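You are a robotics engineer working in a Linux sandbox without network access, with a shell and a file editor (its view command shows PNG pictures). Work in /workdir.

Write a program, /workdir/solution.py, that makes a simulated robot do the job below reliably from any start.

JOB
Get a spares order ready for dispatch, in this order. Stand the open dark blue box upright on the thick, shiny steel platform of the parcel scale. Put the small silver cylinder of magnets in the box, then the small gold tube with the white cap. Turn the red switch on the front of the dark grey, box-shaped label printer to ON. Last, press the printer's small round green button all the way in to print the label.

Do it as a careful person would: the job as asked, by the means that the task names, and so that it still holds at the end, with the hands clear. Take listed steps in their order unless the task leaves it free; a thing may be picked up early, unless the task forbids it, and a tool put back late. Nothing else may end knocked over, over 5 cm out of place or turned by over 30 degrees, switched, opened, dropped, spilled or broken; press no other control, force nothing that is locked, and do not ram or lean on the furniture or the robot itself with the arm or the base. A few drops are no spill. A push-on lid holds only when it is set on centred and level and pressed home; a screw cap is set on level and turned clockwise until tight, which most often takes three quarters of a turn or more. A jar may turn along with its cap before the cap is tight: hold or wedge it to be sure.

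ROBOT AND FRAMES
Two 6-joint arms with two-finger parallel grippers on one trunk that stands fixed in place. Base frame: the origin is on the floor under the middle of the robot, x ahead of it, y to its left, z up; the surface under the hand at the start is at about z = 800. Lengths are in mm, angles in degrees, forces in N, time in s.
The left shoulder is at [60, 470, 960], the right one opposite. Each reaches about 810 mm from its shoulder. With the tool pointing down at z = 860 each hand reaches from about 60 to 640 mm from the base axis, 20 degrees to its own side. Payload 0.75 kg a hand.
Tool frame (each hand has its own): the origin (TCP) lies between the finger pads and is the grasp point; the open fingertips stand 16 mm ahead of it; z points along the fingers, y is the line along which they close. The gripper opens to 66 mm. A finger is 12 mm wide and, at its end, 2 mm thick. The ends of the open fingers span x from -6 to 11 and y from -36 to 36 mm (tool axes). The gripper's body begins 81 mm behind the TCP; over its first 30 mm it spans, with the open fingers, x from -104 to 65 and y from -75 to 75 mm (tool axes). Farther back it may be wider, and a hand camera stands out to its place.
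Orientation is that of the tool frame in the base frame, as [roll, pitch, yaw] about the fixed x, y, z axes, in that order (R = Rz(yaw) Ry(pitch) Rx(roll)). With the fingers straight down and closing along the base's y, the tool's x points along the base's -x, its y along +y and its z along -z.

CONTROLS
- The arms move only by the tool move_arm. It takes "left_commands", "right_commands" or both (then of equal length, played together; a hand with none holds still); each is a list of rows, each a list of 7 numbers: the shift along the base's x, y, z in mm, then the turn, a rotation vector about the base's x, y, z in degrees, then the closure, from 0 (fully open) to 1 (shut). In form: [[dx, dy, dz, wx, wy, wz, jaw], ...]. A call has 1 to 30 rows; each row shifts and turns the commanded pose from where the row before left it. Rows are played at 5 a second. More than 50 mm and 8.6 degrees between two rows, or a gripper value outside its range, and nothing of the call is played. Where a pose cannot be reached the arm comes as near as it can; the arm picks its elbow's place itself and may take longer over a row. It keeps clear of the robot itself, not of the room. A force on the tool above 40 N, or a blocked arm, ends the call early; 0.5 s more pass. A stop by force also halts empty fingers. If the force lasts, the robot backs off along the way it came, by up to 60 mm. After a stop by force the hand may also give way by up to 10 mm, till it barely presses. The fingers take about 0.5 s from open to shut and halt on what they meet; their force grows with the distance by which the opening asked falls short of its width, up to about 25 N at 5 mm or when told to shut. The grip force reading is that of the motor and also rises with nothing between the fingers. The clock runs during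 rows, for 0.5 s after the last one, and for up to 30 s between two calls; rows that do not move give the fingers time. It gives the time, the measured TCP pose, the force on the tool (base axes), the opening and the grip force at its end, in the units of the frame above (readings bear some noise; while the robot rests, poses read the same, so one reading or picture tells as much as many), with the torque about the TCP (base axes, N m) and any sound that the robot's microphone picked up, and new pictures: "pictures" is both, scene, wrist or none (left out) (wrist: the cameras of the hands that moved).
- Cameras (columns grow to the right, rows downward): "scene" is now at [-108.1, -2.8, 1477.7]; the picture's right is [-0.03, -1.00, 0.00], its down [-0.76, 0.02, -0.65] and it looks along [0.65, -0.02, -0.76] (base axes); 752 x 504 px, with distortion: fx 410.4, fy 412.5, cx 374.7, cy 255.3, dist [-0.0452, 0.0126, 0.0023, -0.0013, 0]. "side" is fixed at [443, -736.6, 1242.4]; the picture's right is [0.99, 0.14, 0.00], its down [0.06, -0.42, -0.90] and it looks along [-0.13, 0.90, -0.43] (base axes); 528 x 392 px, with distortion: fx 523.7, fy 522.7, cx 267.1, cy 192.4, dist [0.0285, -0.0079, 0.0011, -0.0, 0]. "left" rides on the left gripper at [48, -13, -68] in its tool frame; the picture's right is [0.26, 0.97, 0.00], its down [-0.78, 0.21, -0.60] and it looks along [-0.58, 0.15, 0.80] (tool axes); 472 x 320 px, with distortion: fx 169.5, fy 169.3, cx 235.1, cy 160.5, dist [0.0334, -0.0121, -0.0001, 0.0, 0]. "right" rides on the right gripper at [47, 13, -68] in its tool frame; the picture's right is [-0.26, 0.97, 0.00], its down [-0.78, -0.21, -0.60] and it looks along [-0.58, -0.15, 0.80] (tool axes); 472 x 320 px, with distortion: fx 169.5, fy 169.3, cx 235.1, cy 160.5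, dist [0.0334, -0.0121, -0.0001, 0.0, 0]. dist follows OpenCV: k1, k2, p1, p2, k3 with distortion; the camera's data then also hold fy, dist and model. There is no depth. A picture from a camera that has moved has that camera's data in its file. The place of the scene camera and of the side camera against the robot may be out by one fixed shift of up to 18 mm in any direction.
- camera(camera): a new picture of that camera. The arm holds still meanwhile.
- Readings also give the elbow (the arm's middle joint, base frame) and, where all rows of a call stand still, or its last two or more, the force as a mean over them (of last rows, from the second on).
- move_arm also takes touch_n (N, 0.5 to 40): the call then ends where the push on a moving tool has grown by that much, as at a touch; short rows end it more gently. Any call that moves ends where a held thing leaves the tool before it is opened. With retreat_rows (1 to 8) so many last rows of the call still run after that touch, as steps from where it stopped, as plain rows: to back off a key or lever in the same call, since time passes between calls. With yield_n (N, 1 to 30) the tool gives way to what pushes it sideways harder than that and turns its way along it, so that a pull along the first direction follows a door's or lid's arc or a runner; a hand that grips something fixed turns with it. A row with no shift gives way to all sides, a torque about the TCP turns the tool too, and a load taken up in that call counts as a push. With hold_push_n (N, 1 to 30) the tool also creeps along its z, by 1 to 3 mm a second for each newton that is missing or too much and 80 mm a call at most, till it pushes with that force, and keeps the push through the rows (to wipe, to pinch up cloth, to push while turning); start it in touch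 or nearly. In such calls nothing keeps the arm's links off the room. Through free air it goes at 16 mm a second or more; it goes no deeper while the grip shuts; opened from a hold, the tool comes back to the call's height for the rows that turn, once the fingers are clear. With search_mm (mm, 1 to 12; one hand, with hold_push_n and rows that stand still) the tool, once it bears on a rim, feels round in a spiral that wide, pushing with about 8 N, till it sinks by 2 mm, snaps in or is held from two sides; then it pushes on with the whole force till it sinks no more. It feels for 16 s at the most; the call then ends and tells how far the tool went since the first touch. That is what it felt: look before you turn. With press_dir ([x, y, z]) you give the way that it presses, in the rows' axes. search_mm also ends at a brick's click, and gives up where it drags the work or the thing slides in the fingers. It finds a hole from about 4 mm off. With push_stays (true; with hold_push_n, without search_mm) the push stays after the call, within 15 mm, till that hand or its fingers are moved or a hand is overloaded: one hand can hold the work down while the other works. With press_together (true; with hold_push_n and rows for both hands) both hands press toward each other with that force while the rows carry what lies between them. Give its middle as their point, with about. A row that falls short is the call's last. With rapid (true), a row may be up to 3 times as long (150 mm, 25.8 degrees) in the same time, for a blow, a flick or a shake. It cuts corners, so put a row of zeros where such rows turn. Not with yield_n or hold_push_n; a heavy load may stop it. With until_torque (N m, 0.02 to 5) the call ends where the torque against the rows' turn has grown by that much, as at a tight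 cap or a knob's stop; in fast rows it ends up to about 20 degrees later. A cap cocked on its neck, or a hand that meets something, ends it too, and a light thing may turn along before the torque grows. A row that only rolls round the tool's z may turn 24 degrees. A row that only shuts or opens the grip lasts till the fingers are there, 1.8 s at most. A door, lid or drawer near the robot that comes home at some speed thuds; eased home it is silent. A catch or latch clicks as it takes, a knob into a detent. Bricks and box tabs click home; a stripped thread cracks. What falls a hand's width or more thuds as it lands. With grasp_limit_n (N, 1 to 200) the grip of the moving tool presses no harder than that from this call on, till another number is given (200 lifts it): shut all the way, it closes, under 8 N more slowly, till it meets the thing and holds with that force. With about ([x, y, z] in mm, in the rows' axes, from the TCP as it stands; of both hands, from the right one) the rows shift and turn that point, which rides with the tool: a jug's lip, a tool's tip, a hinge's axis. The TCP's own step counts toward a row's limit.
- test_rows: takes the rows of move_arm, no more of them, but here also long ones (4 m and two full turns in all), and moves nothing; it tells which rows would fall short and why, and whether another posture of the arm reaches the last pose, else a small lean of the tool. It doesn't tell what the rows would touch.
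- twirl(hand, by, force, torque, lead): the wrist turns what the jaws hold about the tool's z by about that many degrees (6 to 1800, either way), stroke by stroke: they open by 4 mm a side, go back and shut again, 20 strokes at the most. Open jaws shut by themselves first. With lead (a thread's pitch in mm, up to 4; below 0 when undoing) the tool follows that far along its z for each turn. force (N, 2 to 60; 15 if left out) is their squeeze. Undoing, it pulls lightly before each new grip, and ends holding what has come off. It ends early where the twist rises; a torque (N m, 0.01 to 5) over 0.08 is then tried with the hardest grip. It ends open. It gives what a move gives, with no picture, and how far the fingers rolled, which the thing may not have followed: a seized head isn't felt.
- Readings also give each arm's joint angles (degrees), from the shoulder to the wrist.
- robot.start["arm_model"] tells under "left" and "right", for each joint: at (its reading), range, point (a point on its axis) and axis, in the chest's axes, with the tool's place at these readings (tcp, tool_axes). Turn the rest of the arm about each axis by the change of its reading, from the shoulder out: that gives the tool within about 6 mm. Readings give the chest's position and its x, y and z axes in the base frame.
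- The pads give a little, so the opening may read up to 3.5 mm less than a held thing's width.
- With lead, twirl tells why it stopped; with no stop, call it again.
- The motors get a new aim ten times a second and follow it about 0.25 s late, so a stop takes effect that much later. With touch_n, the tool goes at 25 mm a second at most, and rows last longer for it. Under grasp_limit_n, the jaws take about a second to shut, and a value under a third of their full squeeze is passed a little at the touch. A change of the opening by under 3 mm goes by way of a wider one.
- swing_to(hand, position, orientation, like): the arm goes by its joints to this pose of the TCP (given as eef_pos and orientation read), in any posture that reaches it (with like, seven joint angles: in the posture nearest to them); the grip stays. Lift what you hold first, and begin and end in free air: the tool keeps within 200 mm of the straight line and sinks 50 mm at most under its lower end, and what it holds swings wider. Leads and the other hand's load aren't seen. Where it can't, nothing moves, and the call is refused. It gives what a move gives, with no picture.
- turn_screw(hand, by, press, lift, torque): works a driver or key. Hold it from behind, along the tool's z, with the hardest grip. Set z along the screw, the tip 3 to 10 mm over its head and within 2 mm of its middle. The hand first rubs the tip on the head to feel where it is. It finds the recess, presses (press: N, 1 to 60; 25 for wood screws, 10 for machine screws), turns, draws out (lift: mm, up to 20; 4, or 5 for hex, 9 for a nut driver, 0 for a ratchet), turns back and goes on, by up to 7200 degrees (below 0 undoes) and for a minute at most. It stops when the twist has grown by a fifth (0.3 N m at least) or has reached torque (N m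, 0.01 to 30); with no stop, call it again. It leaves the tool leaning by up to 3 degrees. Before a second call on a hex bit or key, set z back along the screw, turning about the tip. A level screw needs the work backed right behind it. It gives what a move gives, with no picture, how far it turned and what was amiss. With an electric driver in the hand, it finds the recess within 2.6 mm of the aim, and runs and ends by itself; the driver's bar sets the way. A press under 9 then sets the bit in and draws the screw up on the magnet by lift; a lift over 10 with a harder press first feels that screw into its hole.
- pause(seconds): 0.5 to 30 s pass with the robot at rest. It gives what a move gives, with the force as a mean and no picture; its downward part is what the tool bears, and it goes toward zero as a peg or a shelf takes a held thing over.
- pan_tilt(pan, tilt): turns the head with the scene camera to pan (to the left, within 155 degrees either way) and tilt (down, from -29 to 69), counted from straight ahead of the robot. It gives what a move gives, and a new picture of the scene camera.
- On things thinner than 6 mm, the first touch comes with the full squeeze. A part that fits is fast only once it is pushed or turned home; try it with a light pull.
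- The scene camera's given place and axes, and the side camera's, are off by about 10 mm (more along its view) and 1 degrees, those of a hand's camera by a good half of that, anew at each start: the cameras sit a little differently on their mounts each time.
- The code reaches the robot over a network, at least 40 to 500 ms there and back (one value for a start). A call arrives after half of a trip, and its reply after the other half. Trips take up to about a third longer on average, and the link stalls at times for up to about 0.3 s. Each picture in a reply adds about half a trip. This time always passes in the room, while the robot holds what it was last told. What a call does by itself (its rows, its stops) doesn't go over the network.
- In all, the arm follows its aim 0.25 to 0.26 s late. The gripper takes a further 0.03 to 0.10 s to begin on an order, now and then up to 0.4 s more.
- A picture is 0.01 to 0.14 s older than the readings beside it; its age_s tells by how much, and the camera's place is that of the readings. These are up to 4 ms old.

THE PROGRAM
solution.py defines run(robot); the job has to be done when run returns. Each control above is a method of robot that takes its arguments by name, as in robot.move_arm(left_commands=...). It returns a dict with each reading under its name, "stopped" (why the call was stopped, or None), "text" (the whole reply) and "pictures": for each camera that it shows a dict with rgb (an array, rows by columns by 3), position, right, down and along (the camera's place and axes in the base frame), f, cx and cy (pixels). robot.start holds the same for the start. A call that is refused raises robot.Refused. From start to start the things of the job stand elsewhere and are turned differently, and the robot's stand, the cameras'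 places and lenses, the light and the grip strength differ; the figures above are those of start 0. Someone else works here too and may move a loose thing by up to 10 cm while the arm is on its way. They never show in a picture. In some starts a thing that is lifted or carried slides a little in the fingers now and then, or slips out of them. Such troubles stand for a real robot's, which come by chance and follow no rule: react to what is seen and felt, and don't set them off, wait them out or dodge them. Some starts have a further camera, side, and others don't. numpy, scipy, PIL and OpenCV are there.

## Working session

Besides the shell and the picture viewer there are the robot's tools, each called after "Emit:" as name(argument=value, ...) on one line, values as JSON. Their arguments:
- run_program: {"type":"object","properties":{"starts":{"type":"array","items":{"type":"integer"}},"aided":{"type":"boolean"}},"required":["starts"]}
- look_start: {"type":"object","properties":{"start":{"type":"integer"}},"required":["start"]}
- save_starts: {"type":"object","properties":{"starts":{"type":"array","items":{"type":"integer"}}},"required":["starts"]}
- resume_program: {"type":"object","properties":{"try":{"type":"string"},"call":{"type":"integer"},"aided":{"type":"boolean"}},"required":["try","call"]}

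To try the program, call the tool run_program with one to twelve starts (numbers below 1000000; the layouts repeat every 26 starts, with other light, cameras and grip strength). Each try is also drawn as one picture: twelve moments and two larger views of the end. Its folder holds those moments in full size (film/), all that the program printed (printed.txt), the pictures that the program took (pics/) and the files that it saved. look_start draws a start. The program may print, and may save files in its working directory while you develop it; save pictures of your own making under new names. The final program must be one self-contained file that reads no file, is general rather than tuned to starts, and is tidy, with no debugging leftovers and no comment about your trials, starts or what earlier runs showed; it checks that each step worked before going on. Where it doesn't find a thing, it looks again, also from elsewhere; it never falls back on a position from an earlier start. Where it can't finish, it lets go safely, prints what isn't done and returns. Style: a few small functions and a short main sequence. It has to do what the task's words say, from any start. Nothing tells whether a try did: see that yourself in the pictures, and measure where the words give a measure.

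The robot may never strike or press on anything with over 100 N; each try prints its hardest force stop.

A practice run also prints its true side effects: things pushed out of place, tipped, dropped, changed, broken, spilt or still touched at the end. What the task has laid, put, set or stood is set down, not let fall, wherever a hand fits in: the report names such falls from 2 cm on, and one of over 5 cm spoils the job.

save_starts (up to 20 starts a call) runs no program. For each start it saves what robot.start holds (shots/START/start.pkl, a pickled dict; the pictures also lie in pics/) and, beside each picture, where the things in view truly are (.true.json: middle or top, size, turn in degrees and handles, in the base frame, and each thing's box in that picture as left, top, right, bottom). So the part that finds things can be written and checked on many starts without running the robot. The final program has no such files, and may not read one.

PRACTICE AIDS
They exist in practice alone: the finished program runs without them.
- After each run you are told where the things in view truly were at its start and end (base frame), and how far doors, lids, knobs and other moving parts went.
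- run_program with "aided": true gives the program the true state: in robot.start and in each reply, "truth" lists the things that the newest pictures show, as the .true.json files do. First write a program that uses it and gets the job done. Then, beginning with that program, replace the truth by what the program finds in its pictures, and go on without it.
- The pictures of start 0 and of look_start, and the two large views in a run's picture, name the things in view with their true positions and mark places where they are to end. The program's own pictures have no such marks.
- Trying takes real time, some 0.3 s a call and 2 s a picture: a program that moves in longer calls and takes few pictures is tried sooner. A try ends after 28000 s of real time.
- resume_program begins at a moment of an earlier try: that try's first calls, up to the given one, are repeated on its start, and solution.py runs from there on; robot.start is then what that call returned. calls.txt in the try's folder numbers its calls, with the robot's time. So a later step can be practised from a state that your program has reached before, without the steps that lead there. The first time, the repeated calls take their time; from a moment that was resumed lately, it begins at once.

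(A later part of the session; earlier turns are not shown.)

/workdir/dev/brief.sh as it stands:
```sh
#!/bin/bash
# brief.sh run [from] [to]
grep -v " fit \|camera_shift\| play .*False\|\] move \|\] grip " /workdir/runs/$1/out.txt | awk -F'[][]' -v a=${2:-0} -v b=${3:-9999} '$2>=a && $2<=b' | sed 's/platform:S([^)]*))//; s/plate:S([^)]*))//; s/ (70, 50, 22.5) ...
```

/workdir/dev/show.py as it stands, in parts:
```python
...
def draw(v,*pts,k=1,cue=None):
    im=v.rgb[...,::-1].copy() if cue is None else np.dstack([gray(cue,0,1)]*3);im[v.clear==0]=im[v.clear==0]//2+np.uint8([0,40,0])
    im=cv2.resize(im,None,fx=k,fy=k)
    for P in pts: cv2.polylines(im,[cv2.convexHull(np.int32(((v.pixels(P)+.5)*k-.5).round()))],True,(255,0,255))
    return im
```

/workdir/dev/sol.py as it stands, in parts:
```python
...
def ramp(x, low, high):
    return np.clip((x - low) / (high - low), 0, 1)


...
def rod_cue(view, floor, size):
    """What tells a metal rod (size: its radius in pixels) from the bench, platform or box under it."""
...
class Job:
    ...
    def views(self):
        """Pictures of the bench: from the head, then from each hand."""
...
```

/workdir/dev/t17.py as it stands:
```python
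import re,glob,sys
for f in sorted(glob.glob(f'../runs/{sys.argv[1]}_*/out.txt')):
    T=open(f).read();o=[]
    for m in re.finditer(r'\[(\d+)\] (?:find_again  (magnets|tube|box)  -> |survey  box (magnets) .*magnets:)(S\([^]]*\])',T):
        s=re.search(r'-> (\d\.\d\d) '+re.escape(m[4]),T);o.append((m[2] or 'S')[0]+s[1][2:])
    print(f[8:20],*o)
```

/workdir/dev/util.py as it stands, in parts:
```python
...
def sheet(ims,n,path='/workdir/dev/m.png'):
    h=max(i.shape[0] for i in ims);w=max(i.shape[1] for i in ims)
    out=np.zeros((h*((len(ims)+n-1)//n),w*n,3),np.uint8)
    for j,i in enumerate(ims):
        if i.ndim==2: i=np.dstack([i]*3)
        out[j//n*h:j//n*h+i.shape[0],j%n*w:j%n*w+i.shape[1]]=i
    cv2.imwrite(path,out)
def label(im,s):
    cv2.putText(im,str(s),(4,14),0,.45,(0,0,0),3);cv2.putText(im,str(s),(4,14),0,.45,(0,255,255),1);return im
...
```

Emit:
run_program(starts=[40,43,44,46,47,49,50,51,54,64])

```text
start 40: the program ran to its end; ended at 386 s after 300 calls; force stops 0; side effects: none; picture: runs/019_start40/film.png
truly, at the start (base frame, mm): box base middle [366.0, -74.0, 822.0], turned 83.0 degrees; parcel scale platform top [500.0, 200.0, 859.0], turned -90.0 degrees; magnet stack middle [256.0, -146.0, 820.0], turned 10.0 degrees; eyelet refill tube middle [297.0, 44.0, 825.0], turned 159.0 degrees; label printer power switch middle [537.0, -218.0, 875.0], turned to 0.0 degrees (shut 0.0, open 90.0); label printer print button middle [540.0, -340.0, 860.0], slid to -0.0 (shut 0.0, open 5.0); parcel scale pan middle [500.0, 200.0, 854.0], slid to 1.2 (shut -2.0, open 10.0); parcel scale middle [528.0, 200.0, 1000.0], turned -90.0 degrees; parcel scale tare button middle [655.0, 100.0, 1159.0], slid to -0.0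 (shut 0.0, open 5.0); parcel scale power switch middle [652.0, 290.0, 1149.0], turned to 0.0 degrees (shut 0.0, open 90.0); label printer lid middle [655.0, -270.0, 918.0], turned to -0.0 degrees (shut 0.0, open 100.0)
truly, at the end (base frame, mm): box base middle [467.0, 211.0, 883.0], turned 94.0 degrees; parcel scale platform top [500.0, 200.0, 859.0], turned -90.0 degrees; magnet stack middle [472.0, 183.0, 872.0], turned -176.0 degrees; eyelet refill tube middle [465.0, 240.0, 888.0], turned 78.0 degrees; label printer power switch middle [537.0, -218.0, 875.0], turned to 90.0 degrees (shut 0.0, open 90.0); label printer print button middle [540.0, -340.0, 860.0], slid to -0.0 (shut 0.0, open 5.0); sample carton middle [380.0, 670.0, 875.0], turned -88.0 degrees; parcel scale pan middle [500.0, 200.0, 854.0], slid to 1.4 (shut -2.0, open 10.0); parcel scale middle [528.0, 200.0, 1000.0], turned -90.0 degrees; parcel scale power switch middle [652.0, 290.0, 1149.0], turned to 0.0 degrees (shut 0.0, open 90.0); dispatch bench labels drawer middle [391.0, 350.0, 681.0], slid to 0.0 (shut 0.0, open 328.0); label printer lid middle [655.0, -270.0, 918.0], turned to -0.0 degrees (shut 0.0, open 100.0)
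truly, parts that move: label printer power switch turns from 0 (shut) to 90 (open) degrees: 0 at the start, 0 to 90 on the way, 90 at the end; label printer print button slides from 0 (shut) to 5 (open) mm: -0 at the start, -0 to 5 on the way, -0 at the end; parcel scale pan slides from -2 (shut) to 10 (open) mm: 1.2 at the start, 1.2 to 3.2 on the way, 1.4 at the end; parcel scale tare button slides from 0 (shut) to 5 (open) mm: -0 at the start, -0 to -0 on the way, -0 at the end; parcel scale power switch turns from 0 (shut) to 90 (open) degrees: 0 at the start, 0 to 0 on the way, 0 at the end; label printer lid turns from 0 (shut) to 100 (open) degrees: -0 at the start, -0 to -0 on the way, -0 at the end; dispatch bench labels drawer slides from 0 (shut) to 328 (open) mm: 0 at the start, 0 to 0 on the way, 0 at the end; code scanner power switch turns from 0 (shut) to 90 (open) degrees: 0 at the start, 0 to 0 on the way, 0 at the end
Setback: the box moved
Setback: stopped in row 1 (left hand): the held thing left the tool; the commanded pose is now the measured one
Setback: the magnets moved
The order is packed and its label printed.

start 43: the program ran to its end; ended at 286 s after 219 calls; force stops 0; side effects: none; picture: runs/019_start43/film.png
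truly, at the start (base frame, mm): box base middle [369.0, -59.0, 822.0], turned 3.0 degrees; parcel scale platform top [500.0, 250.0, 859.0], turned -90.0 degrees; magnet stack middle [342.0, -268.0, 820.0], turned -69.0 degrees; eyelet refill tube middle [269.0, 135.0, 825.0], turned 84.0 degrees; label printer power switch middle [537.0, -168.0, 875.0], turned to 0.0 degrees (shut 0.0, open 90.0); label printer print button middle [540.0, -290.0, 860.0], slid to -0.0 (shut 0.0, open 5.0); parcel scale pan middle [500.0, 250.0, 854.0], slid to 1.2 (shut -2.0, open 10.0); parcel scale middle [528.0, 250.0, 1000.0], turned -90.0 degrees; parcel scale tare button middle [655.0, 150.0, 1159.0], slid to -0.0 (shut 0.0, open 5.0); label printer lid middle [655.0, -220.0, 918.0], turned to -0.0 degrees (shut 0.0, open 100.0); parcel scale power switch middle [652.0, 340.0, 1149.0], turned to 0.0 degrees (shut 0.0, open 90.0)
truly, at the end (base frame, mm): box base middle [472.0, 247.0, 883.0], turned -90.0 degrees; parcel scale platform top [500.0, 250.0, 859.0], turned -90.0 degrees; magnet stack middle [471.0, 213.0, 883.0], turned -75.0 degrees; eyelet refill tube middle [472.0, 273.0, 888.0], turned 10.0 degrees; label printer power switch middle [537.0, -168.0, 875.0], turned to 89.7 degrees (shut 0.0, open 90.0); label printer print button middle [540.0, -290.0, 860.0], slid to -0.0 (shut 0.0, open 5.0); parcel scale pan middle [500.0, 250.0, 854.0], slid to 1.4 (shut -2.0, open 10.0); parcel scale middle [528.0, 250.0, 1000.0], turned -90.0 degrees; sample carton middle [380.0, 720.0, 875.0], turned -88.0 degrees; parcel scale power switch middle [652.0, 340.0, 1149.0], turned to 0.0 degrees (shut 0.0, open 90.0); dispatch bench labels drawer middle [391.0, 400.0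, 681.0], slid to 0.0 (shut 0.0, open 328.0); label printer lid middle [655.0, -220.0, 918.0], turned to -0.0 degrees (shut 0.0, open 100.0)
truly, parts that move: label printer power switch turns from 0 (shut) to 90 (open) degrees: 0 at the start, 0 to 90 on the way, 89.7 at the end; label printer print button slides from 0 (shut) to 5 (open) mm: -0 at the start, -0 to 5 on the way, -0 at the end; parcel scale pan slides from -2 (shut) to 10 (open) mm: 1.2 at the start, 1.2 to 3.3 on the way, 1.4 at the end; parcel scale tare button slides from 0 (shut) to 5 (open) mm: -0 at the start, -0 to -0 on the way, -0 at the end; label printer lid turns from 0 (shut) to 100 (open) degrees: -0 at the start, -0 to -0 on the way, -0 at the end; parcel scale power switch turns from 0 (shut) to 90 (open) degrees: 0 at the start, 0 to 0 on the way, 0 at the end; dispatch bench labels drawer slides from 0 (shut) to 328 (open) mm: 0 at the start, 0 to 0 on the way, 0 at the end; code scanner power switch turns from 0 (shut) to 90 (open) degrees: 0 at the start, 0 to 0 on the way, 0 at the end
The order is packed and its label printed.

start 44: the program ran to its end; ended at 409 s after 207 calls; force stops 0; side effects: none; picture: runs/019_start44/film.png
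truly, at the start (base frame, mm): box base middle [352.0, -143.0, 822.0], turned 167.0 degrees; parcel scale platform top [550.0, 250.0, 859.0], turned -90.0 degrees; magnet stack middle [440.0, -257.0, 820.0], turned -106.0 degrees; eyelet refill tube middle [305.0, 20.0, 825.0], turned 67.0 degrees; label printer power switch middle [587.0, -168.0, 875.0], turned to 0.0 degrees (shut 0.0, open 90.0); label printer print button middle [590.0, -290.0, 860.0], slid to -0.0 (shut 0.0, open 5.0); parcel scale pan middle [550.0, 250.0, 854.0], slid to 1.2 (shut -2.0, open 10.0); parcel scale middle [578.0, 250.0, 1000.0], turned -90.0 degrees; parcel scale tare button middle [705.0, 150.0, 1159.0], slid to -0.0 (shut 0.0, open 5.0); label printer lid middle [705.0, -220.0, 918.0], turned to -0.0 degrees (shut 0.0, open 100.0)
truly, at the end (base frame, mm): box base middle [510.0, 242.0, 883.0], turned -88.0 degrees; parcel scale platform top [550.0, 250.0, 859.0], turned -90.0 degrees; magnet stack middle [379.0, -5.0, 820.0], turned -137.0 degrees; eyelet refill tube middle [305.0, 20.0, 825.0], turned 67.0 degrees; label printer power switch middle [587.0, -168.0, 875.0], turned to 0.0 degrees (shut 0.0, open 90.0); label printer print button middle [590.0, -290.0, 860.0], slid to -0.0 (shut 0.0, open 5.0); parcel scale pan middle [550.0, 250.0, 854.0], slid to 1.3 (shut -2.0, open 10.0); parcel scale middle [578.0, 250.0, 1000.0], turned -90.0 degrees
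truly, parts that move: label printer power switch turns from 0 (shut) to 90 (open) degrees: 0 at the start, 0 to 0 on the way, 0 at the end; label printer print button slides from 0 (shut) to 5 (open) mm: -0 at the start, -0 to -0 on the way, -0 at the end; parcel scale pan slides from -2 (shut) to 10 (open) mm: 1.2 at the start, 1.2 to 2.8 on the way, 1.3 at the end; parcel scale tare button slides from 0 (shut) to 5 (open) mm: -0 at the start, -0 to -0 on the way, -0 at the end; label printer lid turns from 0 (shut) to 100 (open) degrees: -0 at the start, -0 to -0 on the way, -0 at the end; dispatch bench labels drawer slides from 0 (shut) to 328 (open) mm: 0 at the start, 0 to 0 on the way, 0 at the end; parcel scale power switch turns from 0 (shut) to 90 (open) degrees: 0 at the start, 0 to 0 on the way, 0 at the end
Setback: lost sight of the magnets
Setback: lost sight of the magnets
Setback: could not find the magnets
Setback: lost sight of the magnets
Setback: lost sight of the magnets
Setback: could not find the magnets
Setback: lost sight of the magnets
Not done: put the magnets in the box; put the tube in the box; switch the printer on; print the label; draw the hands clear

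start 46: the program ran to its end; ended at 269 s after 223 calls; force stops 0; side effects: none; picture: runs/019_start46/film.png
truly, at the start (base frame, mm): box base middle [357.0, -138.0, 822.0], turned -91.0 degrees; parcel scale platform top [500.0, 250.0, 859.0], turned -90.0 degrees; magnet stack middle [280.0, -174.0, 820.0], turned 25.0 degrees; eyelet refill tube middle [279.0, 184.0, 825.0], turned -177.0 degrees; label printer power switch middle [537.0, -168.0, 875.0], turned to 0.0 degrees (shut 0.0, open 90.0); label printer print button middle [540.0, -290.0, 860.0], slid to -0.0 (shut 0.0, open 5.0); parcel scale pan middle [500.0, 250.0, 854.0], slid to 1.2 (shut -2.0, open 10.0); parcel scale middle [528.0, 250.0, 1000.0], turned -90.0 degrees; parcel scale tare button middle [655.0, 150.0, 1159.0], slid to -0.0 (shut 0.0, open 5.0); label printer lid middle [655.0, -220.0, 918.0], turned to -0.0 degrees (shut 0.0, open 100.0); parcel scale power switch middle [652.0, 340.0, 1149.0], turned to 0.0 degrees (shut 0.0, open 90.0)
truly, at the end (base frame, mm): box base middle [465.0, 233.0, 883.0], turned -92.0 degrees; parcel scale platform top [500.0, 250.0, 859.0], turned -90.0 degrees; magnet stack middle [465.0, 197.0, 883.0], turned -9.0 degrees; eyelet refill tube middle [466.0, 253.0, 888.0], turned 105.0 degrees; label printer power switch middle [537.0, -168.0, 875.0], turned to 90.0 degrees (shut 0.0, open 90.0); label printer print button middle [540.0, -290.0, 860.0], slid to -0.0 (shut 0.0, open 5.0); parcel scale pan middle [500.0, 250.0, 854.0], slid to 1.4 (shut -2.0, open 10.0); parcel scale middle [528.0, 250.0, 1000.0], turned -90.0 degrees; sample carton middle [380.0, 720.0, 875.0], turned -88.0 degrees; parcel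 scale power switch middle [652.0, 340.0, 1149.0], turned to 0.0 degrees (shut 0.0, open 90.0); dispatch bench labels drawer middle [391.0, 400.0, 681.0], slid to 0.0 (shut 0.0, open 328.0); label printer lid middle [655.0, -220.0, 918.0], turned to -0.0 degrees (shut 0.0, open 100.0)
truly, parts that move: label printer power switch turns from 0 (shut) to 90 (open) degrees: 0 at the start, 0 to 90 on the way, 90 at the end; label printer print button slides from 0 (shut) to 5 (open) mm: -0 at the start, -0 to 5 on the way, -0 at the end; parcel scale pan slides from -2 (shut) to 10 (open) mm: 1.2 at the start, 1.2 to 2.7 on the way, 1.4 at the end; parcel scale tare button slides from 0 (shut) to 5 (open) mm: -0 at the start, -0 to -0 on the way, -0 at the end; label printer lid turns from 0 (shut) to 100 (open) degrees: -0 at the start, -0 to -0 on the way, -0 at the end; parcel scale power switch turns from 0 (shut) to 90 (open) degrees: 0 at the start, 0 to 0 on the way, 0 at the end; dispatch bench labels drawer slides from 0 (shut) to 328 (open) mm: 0 at the start, 0 to 0 on the way, 0 at the end; code scanner power switch turns from 0 (shut) to 90 (open) degrees: 0 at the start, 0 to 0 on the way, 0 at the end
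The order is packed and its label printed.

start 47: the program ran to its end; ended at 321 s after 238 calls; force stops 0; side effects: none; picture: runs/019_start47/film.png
truly, at the start (base frame, mm): box base middle [504.0, -48.0, 822.0], turned 116.0 degrees; parcel scale platform top [550.0, 250.0, 859.0], turned -90.0 degrees; magnet stack middle [386.0, -130.0, 820.0], turned 171.0 degrees; eyelet refill tube middle [297.0, 116.0, 825.0], turned 47.0 degrees; label printer power switch middle [587.0, -168.0, 875.0], turned to 0.0 degrees (shut 0.0, open 90.0); label printer print button middle [590.0, -290.0, 860.0], slid to -0.0 (shut 0.0, open 5.0); parcel scale pan middle [550.0, 250.0, 854.0], slid to 1.2 (shut -2.0, open 10.0); parcel scale middle [578.0, 250.0, 1000.0], turned -90.0 degrees; parcel scale tare button middle [705.0, 150.0, 1159.0], slid to -0.0 (shut 0.0, open 5.0); label printer lid middle [705.0, -220.0, 918.0], turned to -0.0 degrees (shut 0.0, open 100.0); parcel scale power switch middle [702.0, 340.0, 1149.0], turned to 0.0 degrees (shut 0.0, open 90.0)
truly, at the end (base frame, mm): box base middle [518.0, 263.0, 883.0], turned 86.0 degrees; parcel scale platform top [550.0, 250.0, 859.0], turned -90.0 degrees; magnet stack middle [516.0, 228.0, 883.0], turned 175.0 degrees; eyelet refill tube middle [520.0, 290.0, 888.0], turned 9.0 degrees; label printer power switch middle [587.0, -168.0, 875.0], turned to 90.0 degrees (shut 0.0, open 90.0); label printer print button middle [590.0, -290.0, 860.0], slid to -0.0 (shut 0.0, open 5.0); sample carton middle [430.0, 720.0, 875.0], turned -88.0 degrees; parcel scale pan middle [550.0, 250.0, 854.0], slid to 1.4 (shut -2.0, open 10.0); parcel scale middle [578.0, 250.0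, 1000.0], turned -90.0 degrees; dispatch bench labels drawer middle [441.0, 400.0, 681.0], slid to 0.0 (shut 0.0, open 328.0); parcel scale power switch middle [702.0, 340.0, 1149.0], turned to 0.0 degrees (shut 0.0, open 90.0)
truly, parts that move: label printer power switch turns from 0 (shut) to 90 (open) degrees: 0 at the start, 0 to 90 on the way, 90 at the end; label printer print button slides from 0 (shut) to 5 (open) mm: -0 at the start, -0 to 5 on the way, -0 at the end; parcel scale pan slides from -2 (shut) to 10 (open) mm: 1.2 at the start, 1.2 to 3.4 on the way, 1.4 at the end; parcel scale tare button slides from 0 (shut) to 5 (open) mm: -0 at the start, -0 to -0 on the way, -0 at the end; label printer lid turns from 0 (shut) to 100 (open) degrees: -0 at the start, -0 to -0 on the way, -0 at the end; parcel scale power switch turns from 0 (shut) to 90 (open) degrees: 0 at the start, 0 to 0 on the way, 0 at the end; dispatch bench labels drawer slides from 0 (shut) to 328 (open) mm: 0 at the start, 0 to 0 on the way, 0 at the end; code scanner power switch turns from 0 (shut) to 90 (open) degrees: 0 at the start, 0 to 0 on the way, 0 at the end
The order is packed and its label printed.

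start 49: the program ran to its end; ended at 394 s after 278 calls; force stops 0; side effects: none; picture: runs/019_start49/film.png
truly, at the start (base frame, mm): box base middle [373.0, -74.0, 822.0], turned -20.0 degrees; parcel scale platform top [550.0, 200.0, 859.0], turned -90.0 degrees; magnet stack middle [370.0, -240.0, 820.0], turned -132.0 degrees; eyelet refill tube middle [357.0, 78.0, 825.0], turned 157.0 degrees; label printer power switch middle [587.0, -218.0, 875.0], turned to 0.0 degrees (shut 0.0, open 90.0); label printer print button middle [590.0, -340.0, 860.0], slid to -0.0 (shut 0.0, open 5.0); parcel scale pan middle [550.0, 200.0, 854.0], slid to 1.2 (shut -2.0, open 10.0); parcel scale middle [578.0, 200.0, 1000.0], turned -90.0 degrees; parcel scale tare button middle [705.0, 100.0, 1159.0], slid to -0.0 (shut 0.0, open 5.0)
truly, at the end (base frame, mm): box base middle [491.0, 205.0, 883.0], turned 88.0 degrees; parcel scale platform top [550.0, 200.0, 859.0], turned -90.0 degrees; magnet stack middle [491.0, 174.0, 883.0], turned -166.0 degrees; eyelet refill tube middle [493.0, 233.0, 888.0], turned 70.0 degrees; label printer power switch middle [587.0, -218.0, 875.0], turned to 90.0 degrees (shut 0.0, open 90.0); label printer print button middle [590.0, -340.0, 860.0], slid to -0.0 (shut 0.0, open 5.0); sample carton middle [430.0, 670.0, 875.0], turned -88.0 degrees; parcel scale pan middle [550.0, 200.0, 854.0], slid to 1.4 (shut -2.0, open 10.0); dispatch bench labels drawer middle [441.0, 350.0, 681.0], slid to 0.0 (shut 0.0, open 328.0); parcel scale middle [577.0, 200.0, 1000.0], turned -90.0 degrees; parcel scale power switch middle [702.0, 290.0, 1149.0], turned to 0.0 degrees (shut 0.0, open 90.0)
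truly, parts that move: label printer power switch turns from 0 (shut) to 90 (open) degrees: 0 at the start, 0 to 90 on the way, 90 at the end; label printer print button slides from 0 (shut) to 5 (open) mm: -0 at the start, -0 to 5 on the way, -0 at the end; parcel scale pan slides from -2 (shut) to 10 (open) mm: 1.2 at the start, 1.2 to 3.3 on the way, 1.4 at the end; parcel scale tare button slides from 0 (shut) to 5 (open) mm: -0 at the start, -0 to -0 on the way, -0 at the end; dispatch bench labels drawer slides from 0 (shut) to 328 (open) mm: 0 at the start, 0 to 0 on the way, 0 at the end; parcel scale power switch turns from 0 (shut) to 90 (open) degrees: 0 at the start, 0 to 0 on the way, 0 at the end; label printer lid turns from 0 (shut) to 100 (open) degrees: -0 at the start, -0 to -0 on the way, -0 at the end; code scanner power switch turns from 0 (shut) to 90 (open) degrees: 0 at the start, 0 to 0 on the way, 0 at the end
Setback: no way to grasp the tube
Setback: could not find the tube
Setback: no way to grasp the tube
Setback: could not find the tube
The order is packed and its label printed.

start 50: the program ran to its end; ended at 308 s after 223 calls; force stops 0; side effects: none; picture: runs/019_start50/film.png
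truly, at the start (base frame, mm): box base middle [394.0, -12.0, 822.0], turned -148.0 degrees; parcel scale platform top [550.0, 250.0, 859.0], turned -90.0 degrees; magnet stack middle [338.0, -160.0, 820.0], turned 98.0 degrees; eyelet refill tube middle [294.0, 197.0, 825.0], turned -122.0 degrees; label printer power switch middle [587.0, -168.0, 875.0], turned to 0.0 degrees (shut 0.0, open 90.0); label printer print button middle [590.0, -290.0, 860.0], slid to -0.0 (shut 0.0, open 5.0); parcel scale pan middle [550.0, 250.0, 854.0], slid to 1.2 (shut -2.0, open 10.0); parcel scale middle [578.0, 250.0, 1000.0], turned -90.0 degrees; label printer lid middle [705.0, -220.0, 918.0], turned to -0.0 degrees (shut 0.0, open 100.0); parcel scale tare button middle [705.0, 150.0, 1159.0], slid to -0.0 (shut 0.0, open 5.0); parcel scale power switch middle [702.0, 340.0, 1149.0], turned to 0.0 degrees (shut 0.0, open 90.0)
truly, at the end (base frame, mm): box base middle [521.0, 251.0, 883.0], turned 89.0 degrees; parcel scale platform top [550.0, 250.0, 859.0], turned -90.0 degrees; magnet stack middle [520.0, 216.0, 883.0], turned 72.0 degrees; eyelet refill tube middle [520.0, 276.0, 888.0], turned -166.0 degrees; label printer power switch middle [587.0, -168.0, 875.0], turned to 90.0 degrees (shut 0.0, open 90.0); label printer print button middle [590.0, -290.0, 860.0], slid to -0.0 (shut 0.0, open 5.0); sample carton middle [430.0, 720.0, 875.0], turned -88.0 degrees; parcel scale pan middle [550.0, 250.0, 854.0], slid to 1.4 (shut -2.0, open 10.0); parcel scale middle [578.0, 250.0, 1000.0], turned -90.0 degrees; dispatch bench labels drawer middle [441.0, 400.0, 681.0], slid to 0.0 (shut 0.0, open 328.0); parcel scale power switch middle [702.0, 340.0, 1149.0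], turned to 0.0 degrees (shut 0.0, open 90.0)
truly, parts that move: label printer power switch turns from 0 (shut) to 90 (open) degrees: 0 at the start, 0 to 90 on the way, 90 at the end; label printer print button slides from 0 (shut) to 5 (open) mm: -0 at the start, -0 to 5 on the way, -0 at the end; parcel scale pan slides from -2 (shut) to 10 (open) mm: 1.2 at the start, 1.2 to 3.2 on the way, 1.4 at the end; label printer lid turns from 0 (shut) to 100 (open) degrees: -0 at the start, -0 to -0 on the way, -0 at the end; parcel scale tare button slides from 0 (shut) to 5 (open) mm: -0 at the start, -0 to -0 on the way, -0 at the end; parcel scale power switch turns from 0 (shut) to 90 (open) degrees: 0 at the start, 0 to 0 on the way, 0 at the end; dispatch bench labels drawer slides from 0 (shut) to 328 (open) mm: 0 at the start, 0 to 0 on the way, 0 at the end; code scanner power switch turns from 0 (shut) to 90 (open) degrees: 0 at the start, 0 to 0 on the way, 0 at the end
The order is packed and its label printed.

start 51: the program ran to its end; ended at 329 s after 193 calls; force stops 0; side effects: none; picture: runs/019_start51/film.png
truly, at the start (base frame, mm): box base middle [445.0, -17.0, 822.0], turned -121.0 degrees; parcel scale platform top [500.0, 300.0, 859.0], turned -90.0 degrees; magnet stack middle [256.0, 17.0, 820.0], turned -141.0 degrees; eyelet refill tube middle [241.0, 283.0, 825.0], turned 37.0 degrees; label printer power switch middle [537.0, -118.0, 875.0], turned to 0.0 degrees (shut 0.0, open 90.0); label printer print button middle [540.0, -240.0, 860.0], slid to -0.0 (shut 0.0, open 5.0); parcel scale pan middle [500.0, 300.0, 854.0], slid to 1.2 (shut -2.0, open 10.0); parcel scale middle [528.0, 300.0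, 1000.0], turned -90.0 degrees; label printer lid middle [655.0, -170.0, 918.0], turned to -0.0 degrees (shut 0.0, open 100.0); parcel scale tare button middle [655.0, 200.0, 1159.0], slid to -0.0 (shut 0.0, open 5.0); parcel scale power switch middle [652.0, 390.0, 1149.0], turned to 0.0 degrees (shut 0.0, open 90.0)
truly, at the end (base frame, mm): box base middle [463.0, 291.0, 883.0], turned -81.0 degrees; parcel scale platform top [500.0, 300.0, 859.0], turned -90.0 degrees; magnet stack middle [471.0, 261.0, 883.0], turned -159.0 degrees; eyelet refill tube middle [241.0, 283.0, 825.0], turned 37.0 degrees; label printer power switch middle [537.0, -118.0, 875.0], turned to 0.0 degrees (shut 0.0, open 90.0); label printer print button middle [540.0, -240.0, 860.0], slid to -0.0 (shut 0.0, open 5.0); parcel scale pan middle [500.0, 300.0, 854.0], slid to 1.4 (shut -2.0, open 10.0); parcel scale middle [528.0, 300.0, 1000.0], turned -90.0 degrees; parcel scale power switch middle [652.0, 390.0, 1149.0], turned to 0.0 degrees (shut 0.0, open 90.0); dispatch bench labels drawer middle [391.0, 450.0, 681.0], slid to 0.0 (shut 0.0, open 328.0); sample carton middle [380.0, 770.0, 875.0], turned -88.0 degrees; parcel scale tare button middle [655.0, 200.0, 1159.0], slid to -0.0 (shut 0.0, open 5.0); code scanner power switch middle [706.0, -580.0, 1050.0], turned to 0.0 degrees (shut 0.0, open 90.0)
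truly, parts that move: label printer power switch turns from 0 (shut) to 90 (open) degrees: 0 at the start, 0 to 0 on the way, 0 at the end; label printer print button slides from 0 (shut) to 5 (open) mm: -0 at the start, -0 to -0 on the way, -0 at the end; parcel scale pan slides from -2 (shut) to 10 (open) mm: 1.2 at the start, 1.2 to 3.1 on the way, 1.4 at the end; label printer lid turns from 0 (shut) to 100 (open) degrees: -0 at the start, -0 to -0 on the way, -0 at the end; parcel scale tare button slides from 0 (shut) to 5 (open) mm: -0 at the start, -0 to -0 on the way, -0 at the end; parcel scale power switch turns from 0 (shut) to 90 (open) degrees: 0 at the start, 0 to 0 on the way, 0 at the end; dispatch bench labels drawer slides from 0 (shut) to 328 (open) mm: 0 at the start, 0 to 0 on the way, 0 at the end; code scanner power switch turns from 0 (shut) to 90 (open) degrees: 0 at the start, 0 to 0 on the way, 0 at the end
Setback: lost sight of the tube
Setback: could not find the tube
Setback: lost sight of the tube
Setback: lost sight of the tube
Setback: could not find the tube
Setback: lost sight of the tube
Setback: could not find the tube
Not done: put the tube in the box; switch the printer on; print the label; draw the hands clear

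start 54: the program ran to its end; ended at 307 s after 217 calls; force stops 0; side effects: none; picture: runs/019_start54/film.png
truly, at the start (base frame, mm): box base middle [392.0, -75.0, 822.0], turned 81.0 degrees; parcel scale platform top [500.0, 250.0, 859.0], turned -90.0 degrees; magnet stack middle [349.0, -205.0, 820.0], turned -30.0 degrees; eyelet refill tube middle [313.0, 194.0, 825.0], turned 12.0 degrees; label printer power switch middle [537.0, -168.0, 875.0], turned to 0.0 degrees (shut 0.0, open 90.0); label printer print button middle [540.0, -290.0, 860.0], slid to -0.0 (shut 0.0, open 5.0); parcel scale pan middle [500.0, 250.0, 854.0], slid to 1.2 (shut -2.0, open 10.0); parcel scale middle [528.0, 250.0, 1000.0], turned -90.0 degrees; label printer lid middle [655.0, -220.0, 918.0], turned to -0.0 degrees (shut 0.0, open 100.0); parcel scale tare button middle [655.0, 150.0, 1159.0], slid to -0.0 (shut 0.0, open 5.0)
truly, at the end (base frame, mm): box base middle [461.0, 238.0, 883.0], turned 88.0 degrees; parcel scale platform top [500.0, 250.0, 859.0], turned -90.0 degrees; magnet stack middle [466.0, 207.0, 883.0], turned -30.0 degrees; eyelet refill tube middle [465.0, 266.0, 888.0], turned -78.0 degrees; label printer power switch middle [537.0, -168.0, 875.0], turned to 90.0 degrees (shut 0.0, open 90.0); label printer print button middle [540.0, -290.0, 860.0], slid to -0.0 (shut 0.0, open 5.0); parcel scale pan middle [500.0, 250.0, 854.0], slid to 1.4 (shut -2.0, open 10.0); parcel scale middle [528.0, 250.0, 1000.0], turned -90.0 degrees; sample carton middle [380.0, 720.0, 875.0], turned -88.0 degrees; parcel scale power switch middle [652.0, 340.0, 1149.0], turned to 0.0 degrees (shut 0.0, open 90.0); dispatch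 bench labels drawer middle [391.0, 400.0, 681.0], slid to 0.0 (shut 0.0, open 328.0); label printer lid middle [655.0, -220.0, 918.0], turned to -0.0 degrees (shut 0.0, open 100.0)
truly, parts that move: label printer power switch turns from 0 (shut) to 90 (open) degrees: 0 at the start, 0 to 90 on the way, 90 at the end; label printer print button slides from 0 (shut) to 5 (open) mm: -0 at the start, -0 to 5 on the way, -0 at the end; parcel scale pan slides from -2 (shut) to 10 (open) mm: 1.2 at the start, 1.2 to 3.1 on the way, 1.4 at the end; label printer lid turns from 0 (shut) to 100 (open) degrees: -0 at the start, -0 to -0 on the way, -0 at the end; parcel scale tare button slides from 0 (shut) to 5 (open) mm: -0 at the start, -0 to -0 on the way, -0 at the end; parcel scale power switch turns from 0 (shut) to 90 (open) degrees: 0 at the start, 0 to 0 on the way, 0 at the end; dispatch bench labels drawer slides from 0 (shut) to 328 (open) mm: 0 at the start, 0 to 0 on the way, 0 at the end; code scanner power switch turns from 0 (shut) to 90 (open) degrees: 0 at the start, 0 to 0 on the way, 0 at the end
The order is packed and its label printed.

start 64: the program ran to its end; ended at 482 s after 316 calls; force stops 0; side effects: none; picture: runs/019_start64/film.png
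truly, at the start (base frame, mm): box base middle [473.0, -59.0, 822.0], turned -12.0 degrees; parcel scale platform top [600.0, 250.0, 859.0], turned -90.0 degrees; magnet stack middle [456.0, -248.0, 820.0], turned -49.0 degrees; eyelet refill tube middle [348.0, 106.0, 825.0], turned 61.0 degrees; label printer power switch middle [637.0, -168.0, 875.0], turned to 0.0 degrees (shut 0.0, open 90.0); label printer print button middle [640.0, -290.0, 860.0], slid to -0.0 (shut 0.0, open 5.0); parcel scale pan middle [600.0, 250.0, 854.0], slid to 1.2 (shut -2.0, open 10.0); parcel scale middle [628.0, 250.0, 1000.0], turned -90.0 degrees; parcel scale tare button middle [755.0, 150.0, 1159.0], slid to -0.0 (shut 0.0, open 5.0)
truly, at the end (base frame, mm): box base middle [550.0, 292.0, 883.0], turned -90.0 degrees; parcel scale platform top [600.0, 250.0, 859.0], turned -90.0 degrees; magnet stack middle [551.0, 262.0, 872.0], turned 1.0 degrees; eyelet refill tube middle [551.0, 319.0, 888.0], turned 15.0 degrees; label printer power switch middle [637.0, -168.0, 875.0], turned to 90.0 degrees (shut 0.0, open 90.0); label printer print button middle [640.0, -290.0, 860.0], slid to -0.0 (shut 0.0, open 5.0); sample carton middle [480.0, 720.0, 875.0], turned -88.0 degrees; parcel scale pan middle [600.0, 250.0, 854.0], slid to 1.4 (shut -2.0, open 10.0); parcel scale middle [628.0, 250.0, 1000.0], turned -90.0 degrees
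truly, parts that move: label printer power switch turns from 0 (shut) to 90 (open) degrees: 0 at the start, 0 to 90 on the way, 90 at the end; label printer print button slides from 0 (shut) to 5 (open) mm: -0 at the start, -0 to 5 on the way, -0 at the end; parcel scale pan slides from -2 (shut) to 10 (open) mm: 1.2 at the start, 1.2 to 3.5 on the way, 1.4 at the end; parcel scale tare button slides from 0 (shut) to 5 (open) mm: -0 at the start, -0 to -0 on the way, -0 at the end; label printer lid turns from 0 (shut) to 100 (open) degrees: -0 at the start, -0 to -0 on the way, -0 at the end; dispatch bench labels drawer slides from 0 (shut) to 328 (open) mm: 0 at the start, 0 to 0 on the way, 0 at the end; parcel scale power switch turns from 0 (shut) to 90 (open) degrees: 0 at the start, 0 to 0 on the way, 0 at the end; code scanner power switch turns from 0 (shut) to 90 (open) degrees: 0 at the start, 0 to 0 on the way, 0 at the end
Setback: stopped in row 2 (right hand): the held thing left the tool; the commanded pose is now the measured one
Setback: lost sight of the magnets
Setback: no way to grasp the magnets
The order is packed and its label printed.
```

```bash
cd /workdir/dev; for s in 44 51 49 64 40; do echo == $s; ./brief.sh 019_start$s | grep -v "move RAISED" | grep -m2 -B4 -A2 "RAISED\|left tube -> None" | sed 's/box:S([^)]*)//' | cut -c1-150; done; python t17.py 019
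```

```text
== 44
[103] survey box magnets -> {  magnets:S([346.4 4.3 820. ] 0 (9, 9, 20)) tube:S([270.1 27.5 825. ] 0 (8, 8, 25))} 
[103] best_grasp left magnets -> G([0. 0. 7.] 315 0) 
[105] find_again magnets -> S([308.5 11.5 820. ] 0 (9, 9, 20)) 
[105] best_grasp left magnets -> G([0. 0. 7.] 300 0) 
[108] find_again RAISED lost sight of the magnets
[113] survey box -> {  magnets:S([349.6 7. 820. ] 0 (9, 9, 20)) tube:S([275.1 30.5 825. ] 0 (8, 8, 25))} 
[113] best_grasp left magnets 35 -> G([0. 0. 7.] 315 8) 
[113] best_grasp left magnets -> G([0. 0. 7.] 315 0) 
[115] find_again magnets -> S([308.4 11.6 820. ] 0 (9, 9, 20)) 
[115] best_grasp left magnets -> G([0. 0. 7.] 315 0) 
[118] find_again RAISED lost sight of the magnets
[123] survey box -> {  tube:S([267.1 23.6 825. ] 0 (8, 8, 25))} 
[126] find_again box -> S([516.8 236.4 879.4] -89) 
== 51
[93] best_grasp left tube 35 -> G([ 0. 0. 12.] 315 0) 
[93] best_grasp left tube -> G([ 0. 0. 12.] 315 0) 
[95] find_again tube -> S([252.6 269.5 825. ] 0 (8, 8, 25)) 
[95] best_grasp left tube -> G([ 0. 0. 12.] 315 0) 
[97] find_again RAISED lost sight of the tube
[102] survey box -> { } 
[104] find_again box -> S([470.2 284.6 878.9] 93) 
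[104] seen_in_box tube S([470.2 284.6 878.9] 93) -> False 
[121] survey RAISED could not find the tube
[122] survey box -> {  tube:S([231.3 293.2 825. ] 0 (8, 8, 25))} 
[122] best_grasp left tube 35 -> G([ 0. 0. 12.] 315 0) 
== 49
[144] seen_in_box magnets S([492.4 202.5 878.2] -90) -> True 
[147] survey box -> {  tube:S([345. 76.2 825. ] 0 (8, 8, 25))} 
[147] best_grasp left tube 35 -> None 
[147] best_grasp right tube 20 -> None 
[147] best_grasp left tube -> None 
[147] best_grasp right tube -> None 
[148] survey box -> { } 
[150] find_again box -> S([493.3 202.7 877.8] 89) 
[150] seen_in_box tube S([493.3 202.7 877.8] 89) -> False 
[167] survey RAISED could not find the tube
[168] survey box -> {  tube:S([338.6 80.4 825. ] 0 (8, 8, 25))} 
[168] best_grasp left tube 35 -> None 
== 64
[57] best_grasp right magnets -> G([0. 0. 7.] 30 0) 
[60] find_again magnets -> S([ 454.8 -248.7 820. ] 0 (9, 9, 20)) 
[67] best_grasp left magnets 35 -> G([0. 0. 7.] 330 16) 
[67] relay_spot left right magnets G([0. 0. 7.] 30 0) -> S([336.2 -20. 820. ] -30 (9, 9, 20)) 
[69] play RAISED stopped in row 2 (right hand): the held thing left the tool; the commanded pose is now the measured one
[75] survey box -> {  tube:S([330.1 95.2 825. ] 0 (8, 8, 25))} 
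[77] find_again box -> S([560. 290.9 877.4] -89) 
[77] seen_in_box magnets S([560. 290.9 877.4] -89) -> False 
[86] survey box magnets -> {  tube:S([330.1 95.1 825. ] 0 (8, 8, 25)) magnets:S([427.3 97.8 868. ] -16 (20, 9, 9))} 
[86] best_grasp left magnets 35 -> G([0. 0. 8.] 0 8) 
[86] best_grasp left magnets -> G([0. 0. 8.] 0 0) 
[88] find_again RAISED lost sight of the magnets
[94] survey box -> {  tube:S([331.4 99.7 825. ] 0 (8, 8, 25))} 
[96] find_again box -> S([560.1 290.7 877.7] -89) 
== 40
[129] best_grasp left magnets -> G([0. 0. 7.] 300 0) 
[131] find_again magnets -> S([243.6 -43.4 820. ] 0 (9, 9, 20)) 
[131] best_grasp left magnets -> G([0. 0. 7.] 300 0) 
[134] find_again magnets -> S([243.7 -43.6 820. ] 0 (9, 9, 20)) 
[143] play RAISED stopped in row 1 (left hand): the held thing left the tool; the commanded pose is now the measured one
[149] survey box -> {  magnets:S([276.4 -12.4 809. ] 42 (20, 9, 9)) tube:S([303.2 50.5 825. ] 0 (8, 8, 25))} 
[149] best_grasp left magnets 35 -> G([0. 0. 8.] -20 16) 
019_start40/ b87 b93 b94 b94 b89 b90 b89 m76 m79 m77 S61 m79 m78 m80 m88 m60 m67 m68 m67 b82 b82 t87 t88 t89 b81 b76
019_start43/ b93 b93 b93 m80 m83 m86 S75 m83 m84 m84 b91 b90 t86 t86 t88 b90 b85
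019_start44/ b94 b94 b94 b92 S40 m72 m76 m76 S45 m85 m84 b93 m84 b92 S48 m53 m48 b92 m84
019_start46/ b91 b92 b92 m83 m84 m84 S72 m83 m83 m82 b90 b89 t86 t87 t88 b89 b84
019_start47/ b94 b94 b94 m79 m80 m79 S75 m81 m82 m83 b91 b91 t87 t87 t88 b91 b87
019_start49/ b91 b92 b91 m82 m81 m82 S55 m77 m79 m75 b91 b89 b90 b89 b88 t87 t87 t89 b91 b85
019_start50/ b93 b93 b93 m80 m79 m78 S78 m84 m85 m86 b90 b90 t85 t87 t89 b90 b86
019_start51/ b92 b94 b93 m77 m73 m74 b92 b91 t84 b89 t84 b89 b89 t84 b89
019_start54/ b93 b94 b94 m74 m78 m77 S58 m73 m74 m76 b92 b92 t87 t87 t89 b93 b88
019_start64/ b91 b92 b92 m78 m79 m79 b89 S55 b88 S60 m60 b88 S73 m70 m68 m65 S47 m65 m65 m65 b87 b85 t84 t85 t87 b86 b78
```

```bash
cd /workdir/dev; grep "^\[105\] fit\|^\[103\] fit" ../runs/019_start44/out.txt | sed 's/.*->//' | head -20 | tr '\n' ' '; echo; grep "^\[97\] fit" ../runs/019_start51/out.txt | sed 's/.*->//'; grep "^\[147\] survey" ../runs/019_start49/out.txt | cut -c1-150;  ./brief.sh 019_start64 94 140| grep "magnets" | sed 's/box:S([^)]*)//' | cut -c1-150; cat > t14.py <<'E'
from show import *
from sol import *
ims=[]
for run,ns in ('019_start44',(103,105)),('019_start51',(97,)),('019_start64',(75,)):
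    V=views(run)
    for n in ns:
        v=V[n];size=4 if v.cam=='scene' else 10
        o=[label(draw(v),n),draw(v,cue=rod_cue(v,800,size)),draw(v,cue=ramp(v.warm,-.1,.4)),draw(v,cue=ramp(v.red-v.blue,0,.44))]
        if v.cam=='scene': o=[cv2.resize(x[180:287,340:497] if n>100 else x[170:277,420:577],(472,320),interpolation=cv2.INTER_CUBIC) for x in o]
        ims+=o
sheet(ims,4)
E
python t14.py
```

```text
 0.66 S([508.  256.4 859. ] -0 (148, 168, 0))   0.86 S([470.4 241.5 880.8] -82 (70, 50, 22.5))   0.86 S([470.6 241.6 880.9] 98 (70, 50, 22.5))   0.86 S([470.6 241.4 880.8] 98 (70, 50, 22.5))   0.79 S([272.7  27.5 820. ] 0 (9, 9, 20))   0.72 S([281.9  28.2 809. ] 4 (20, 9, 9))   0.72 S([282.   28.2 809. ] 5 (20, 9, 9))   0.45 S([346.4   4.3 820. ] 0 (9, 9, 20))   0.38 S([359.    4.2 809. ] -4 (20, 9, 9))   0.38 S([359.3   4.2 809. ] -2 (20, 9, 9))   0.75 S([270.1  27.5 825. ] 0 (8, 8, 25))   0.61 S([285.8  28.7 808. ] 5 (25, 8, 8))   0.61 S([286.   28.7 808. ] 184 (25, 8, 8))   0.85 S([308.5  11.5 820. ] 0 (9, 9, 20))   0.47 S([315.3   1.7 809. ] -50 (20, 9, 9))   0.48 S([314.5   1.5 809. ] 126 (20, 9, 9))   0.75 S([382.9 -14.7 820. ] 0 (9, 9, 20))   0.65 S([393.3 -20.6 809. ] -29 (20, 9, 9))   0.65 S([393.4 -20.6 809. ] 151 (20, 9, 9))  
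 0.82 S([250.8 271.1 825. ] 0 (8, 8, 25)) 
 0.48 S([267.5 259.3 808. ] -40 (25, 8, 8)) 
 0.48 S([267.5 259.3 808. ] -40 (25, 8, 8)) 
 0.48 S([267.6 259.3 808. ] 140 (25, 8, 8)) 
 0.48 S([267.6 259.3 808. ] 140 (25, 8, 8)) 
 0.38 S([191.8 278.9 825. ] 0 (8, 8, 25)) 
 0.43 S([190.5 280.8 808. ] -93 (25, 8, 8)) 
 0.43 S([190.6 280.9 808. ] 87 (25, 8, 8)) 
 0.38 S([191.8 278.9 825. ] 0 (8, 8, 25)) 
 0.38 S([191.8 278.9 825. ] 0 (8, 8, 25)) 
 0.44 S([180.  187.8 808. ] 83 (25, 8, 8)) 
 0.44 S([180.  187.8 808. ] 83 (25, 8, 8)) 
 0.00 S([215.9 190.  808. ] 50 (25, 8, 8)) 
 0.00 S([215.9 190.  808. ] 50 (25, 8, 8)) 
[147] survey  box  -> {platform:S([513.2 200.9 859. ] -1 (148, 168, 0)) plate:S([ 568.3 -200.5  875. ] 2 (0, 39, 39)) box:S([468.  191.8 880.8] -81 (7
[96] seen_in_box magnets S([560.1 290.7 877.7] -89) -> False 
[109] survey box magnets -> {  tube:S([331.3 99.4 825. ] 0 (8, 8, 25)) magnets:S([438.3 262.9 879. ] 0 (9, 9, 20))} 
[109] best_grasp left magnets 35 -> G([0. 0. 7.] 0 0) 
[109] best_grasp left magnets -> G([0. 0. 7.] 0 0) 
[111] find_again magnets -> S([444.7 285.4 868. ] 88 (20, 9, 9)) 
[111] best_grasp left magnets -> None 
[113] best_grasp right magnets -> None 
[116] seen_in_box magnets S([559.3 290.5 877.4] 90) -> False 
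[133] survey box magnets -> {  tube:S([333.8 97. 825. ] 0 (8, 8, 25)) magnets:S([ 442.1 -265.2 809. ] 112 (20, 9, 9))} 
[133] best_grasp left magnets 35 -> None 
[133] best_grasp right magnets 20 -> G([0. 0. 8.] 180 0) 
[133] best_grasp right magnets -> G([0. 0. 8.] 180 0) 
[135] find_again magnets -> S([ 455.7 -273.3 809. ] 109 (20, 9, 9)) 
[135] best_grasp right magnets -> G([0. 0. 8.] 180 0) 
[137] find_again magnets -> S([ 457.9 -271.7 809. ] 113 (20, 9, 9)) 
[137] best_grasp right magnets -> G([0. 0. 8.] 180 0) 
[140] find_again magnets -> S([ 459.8 -273.8 809. ] 111 (20, 9, 9)) 
```

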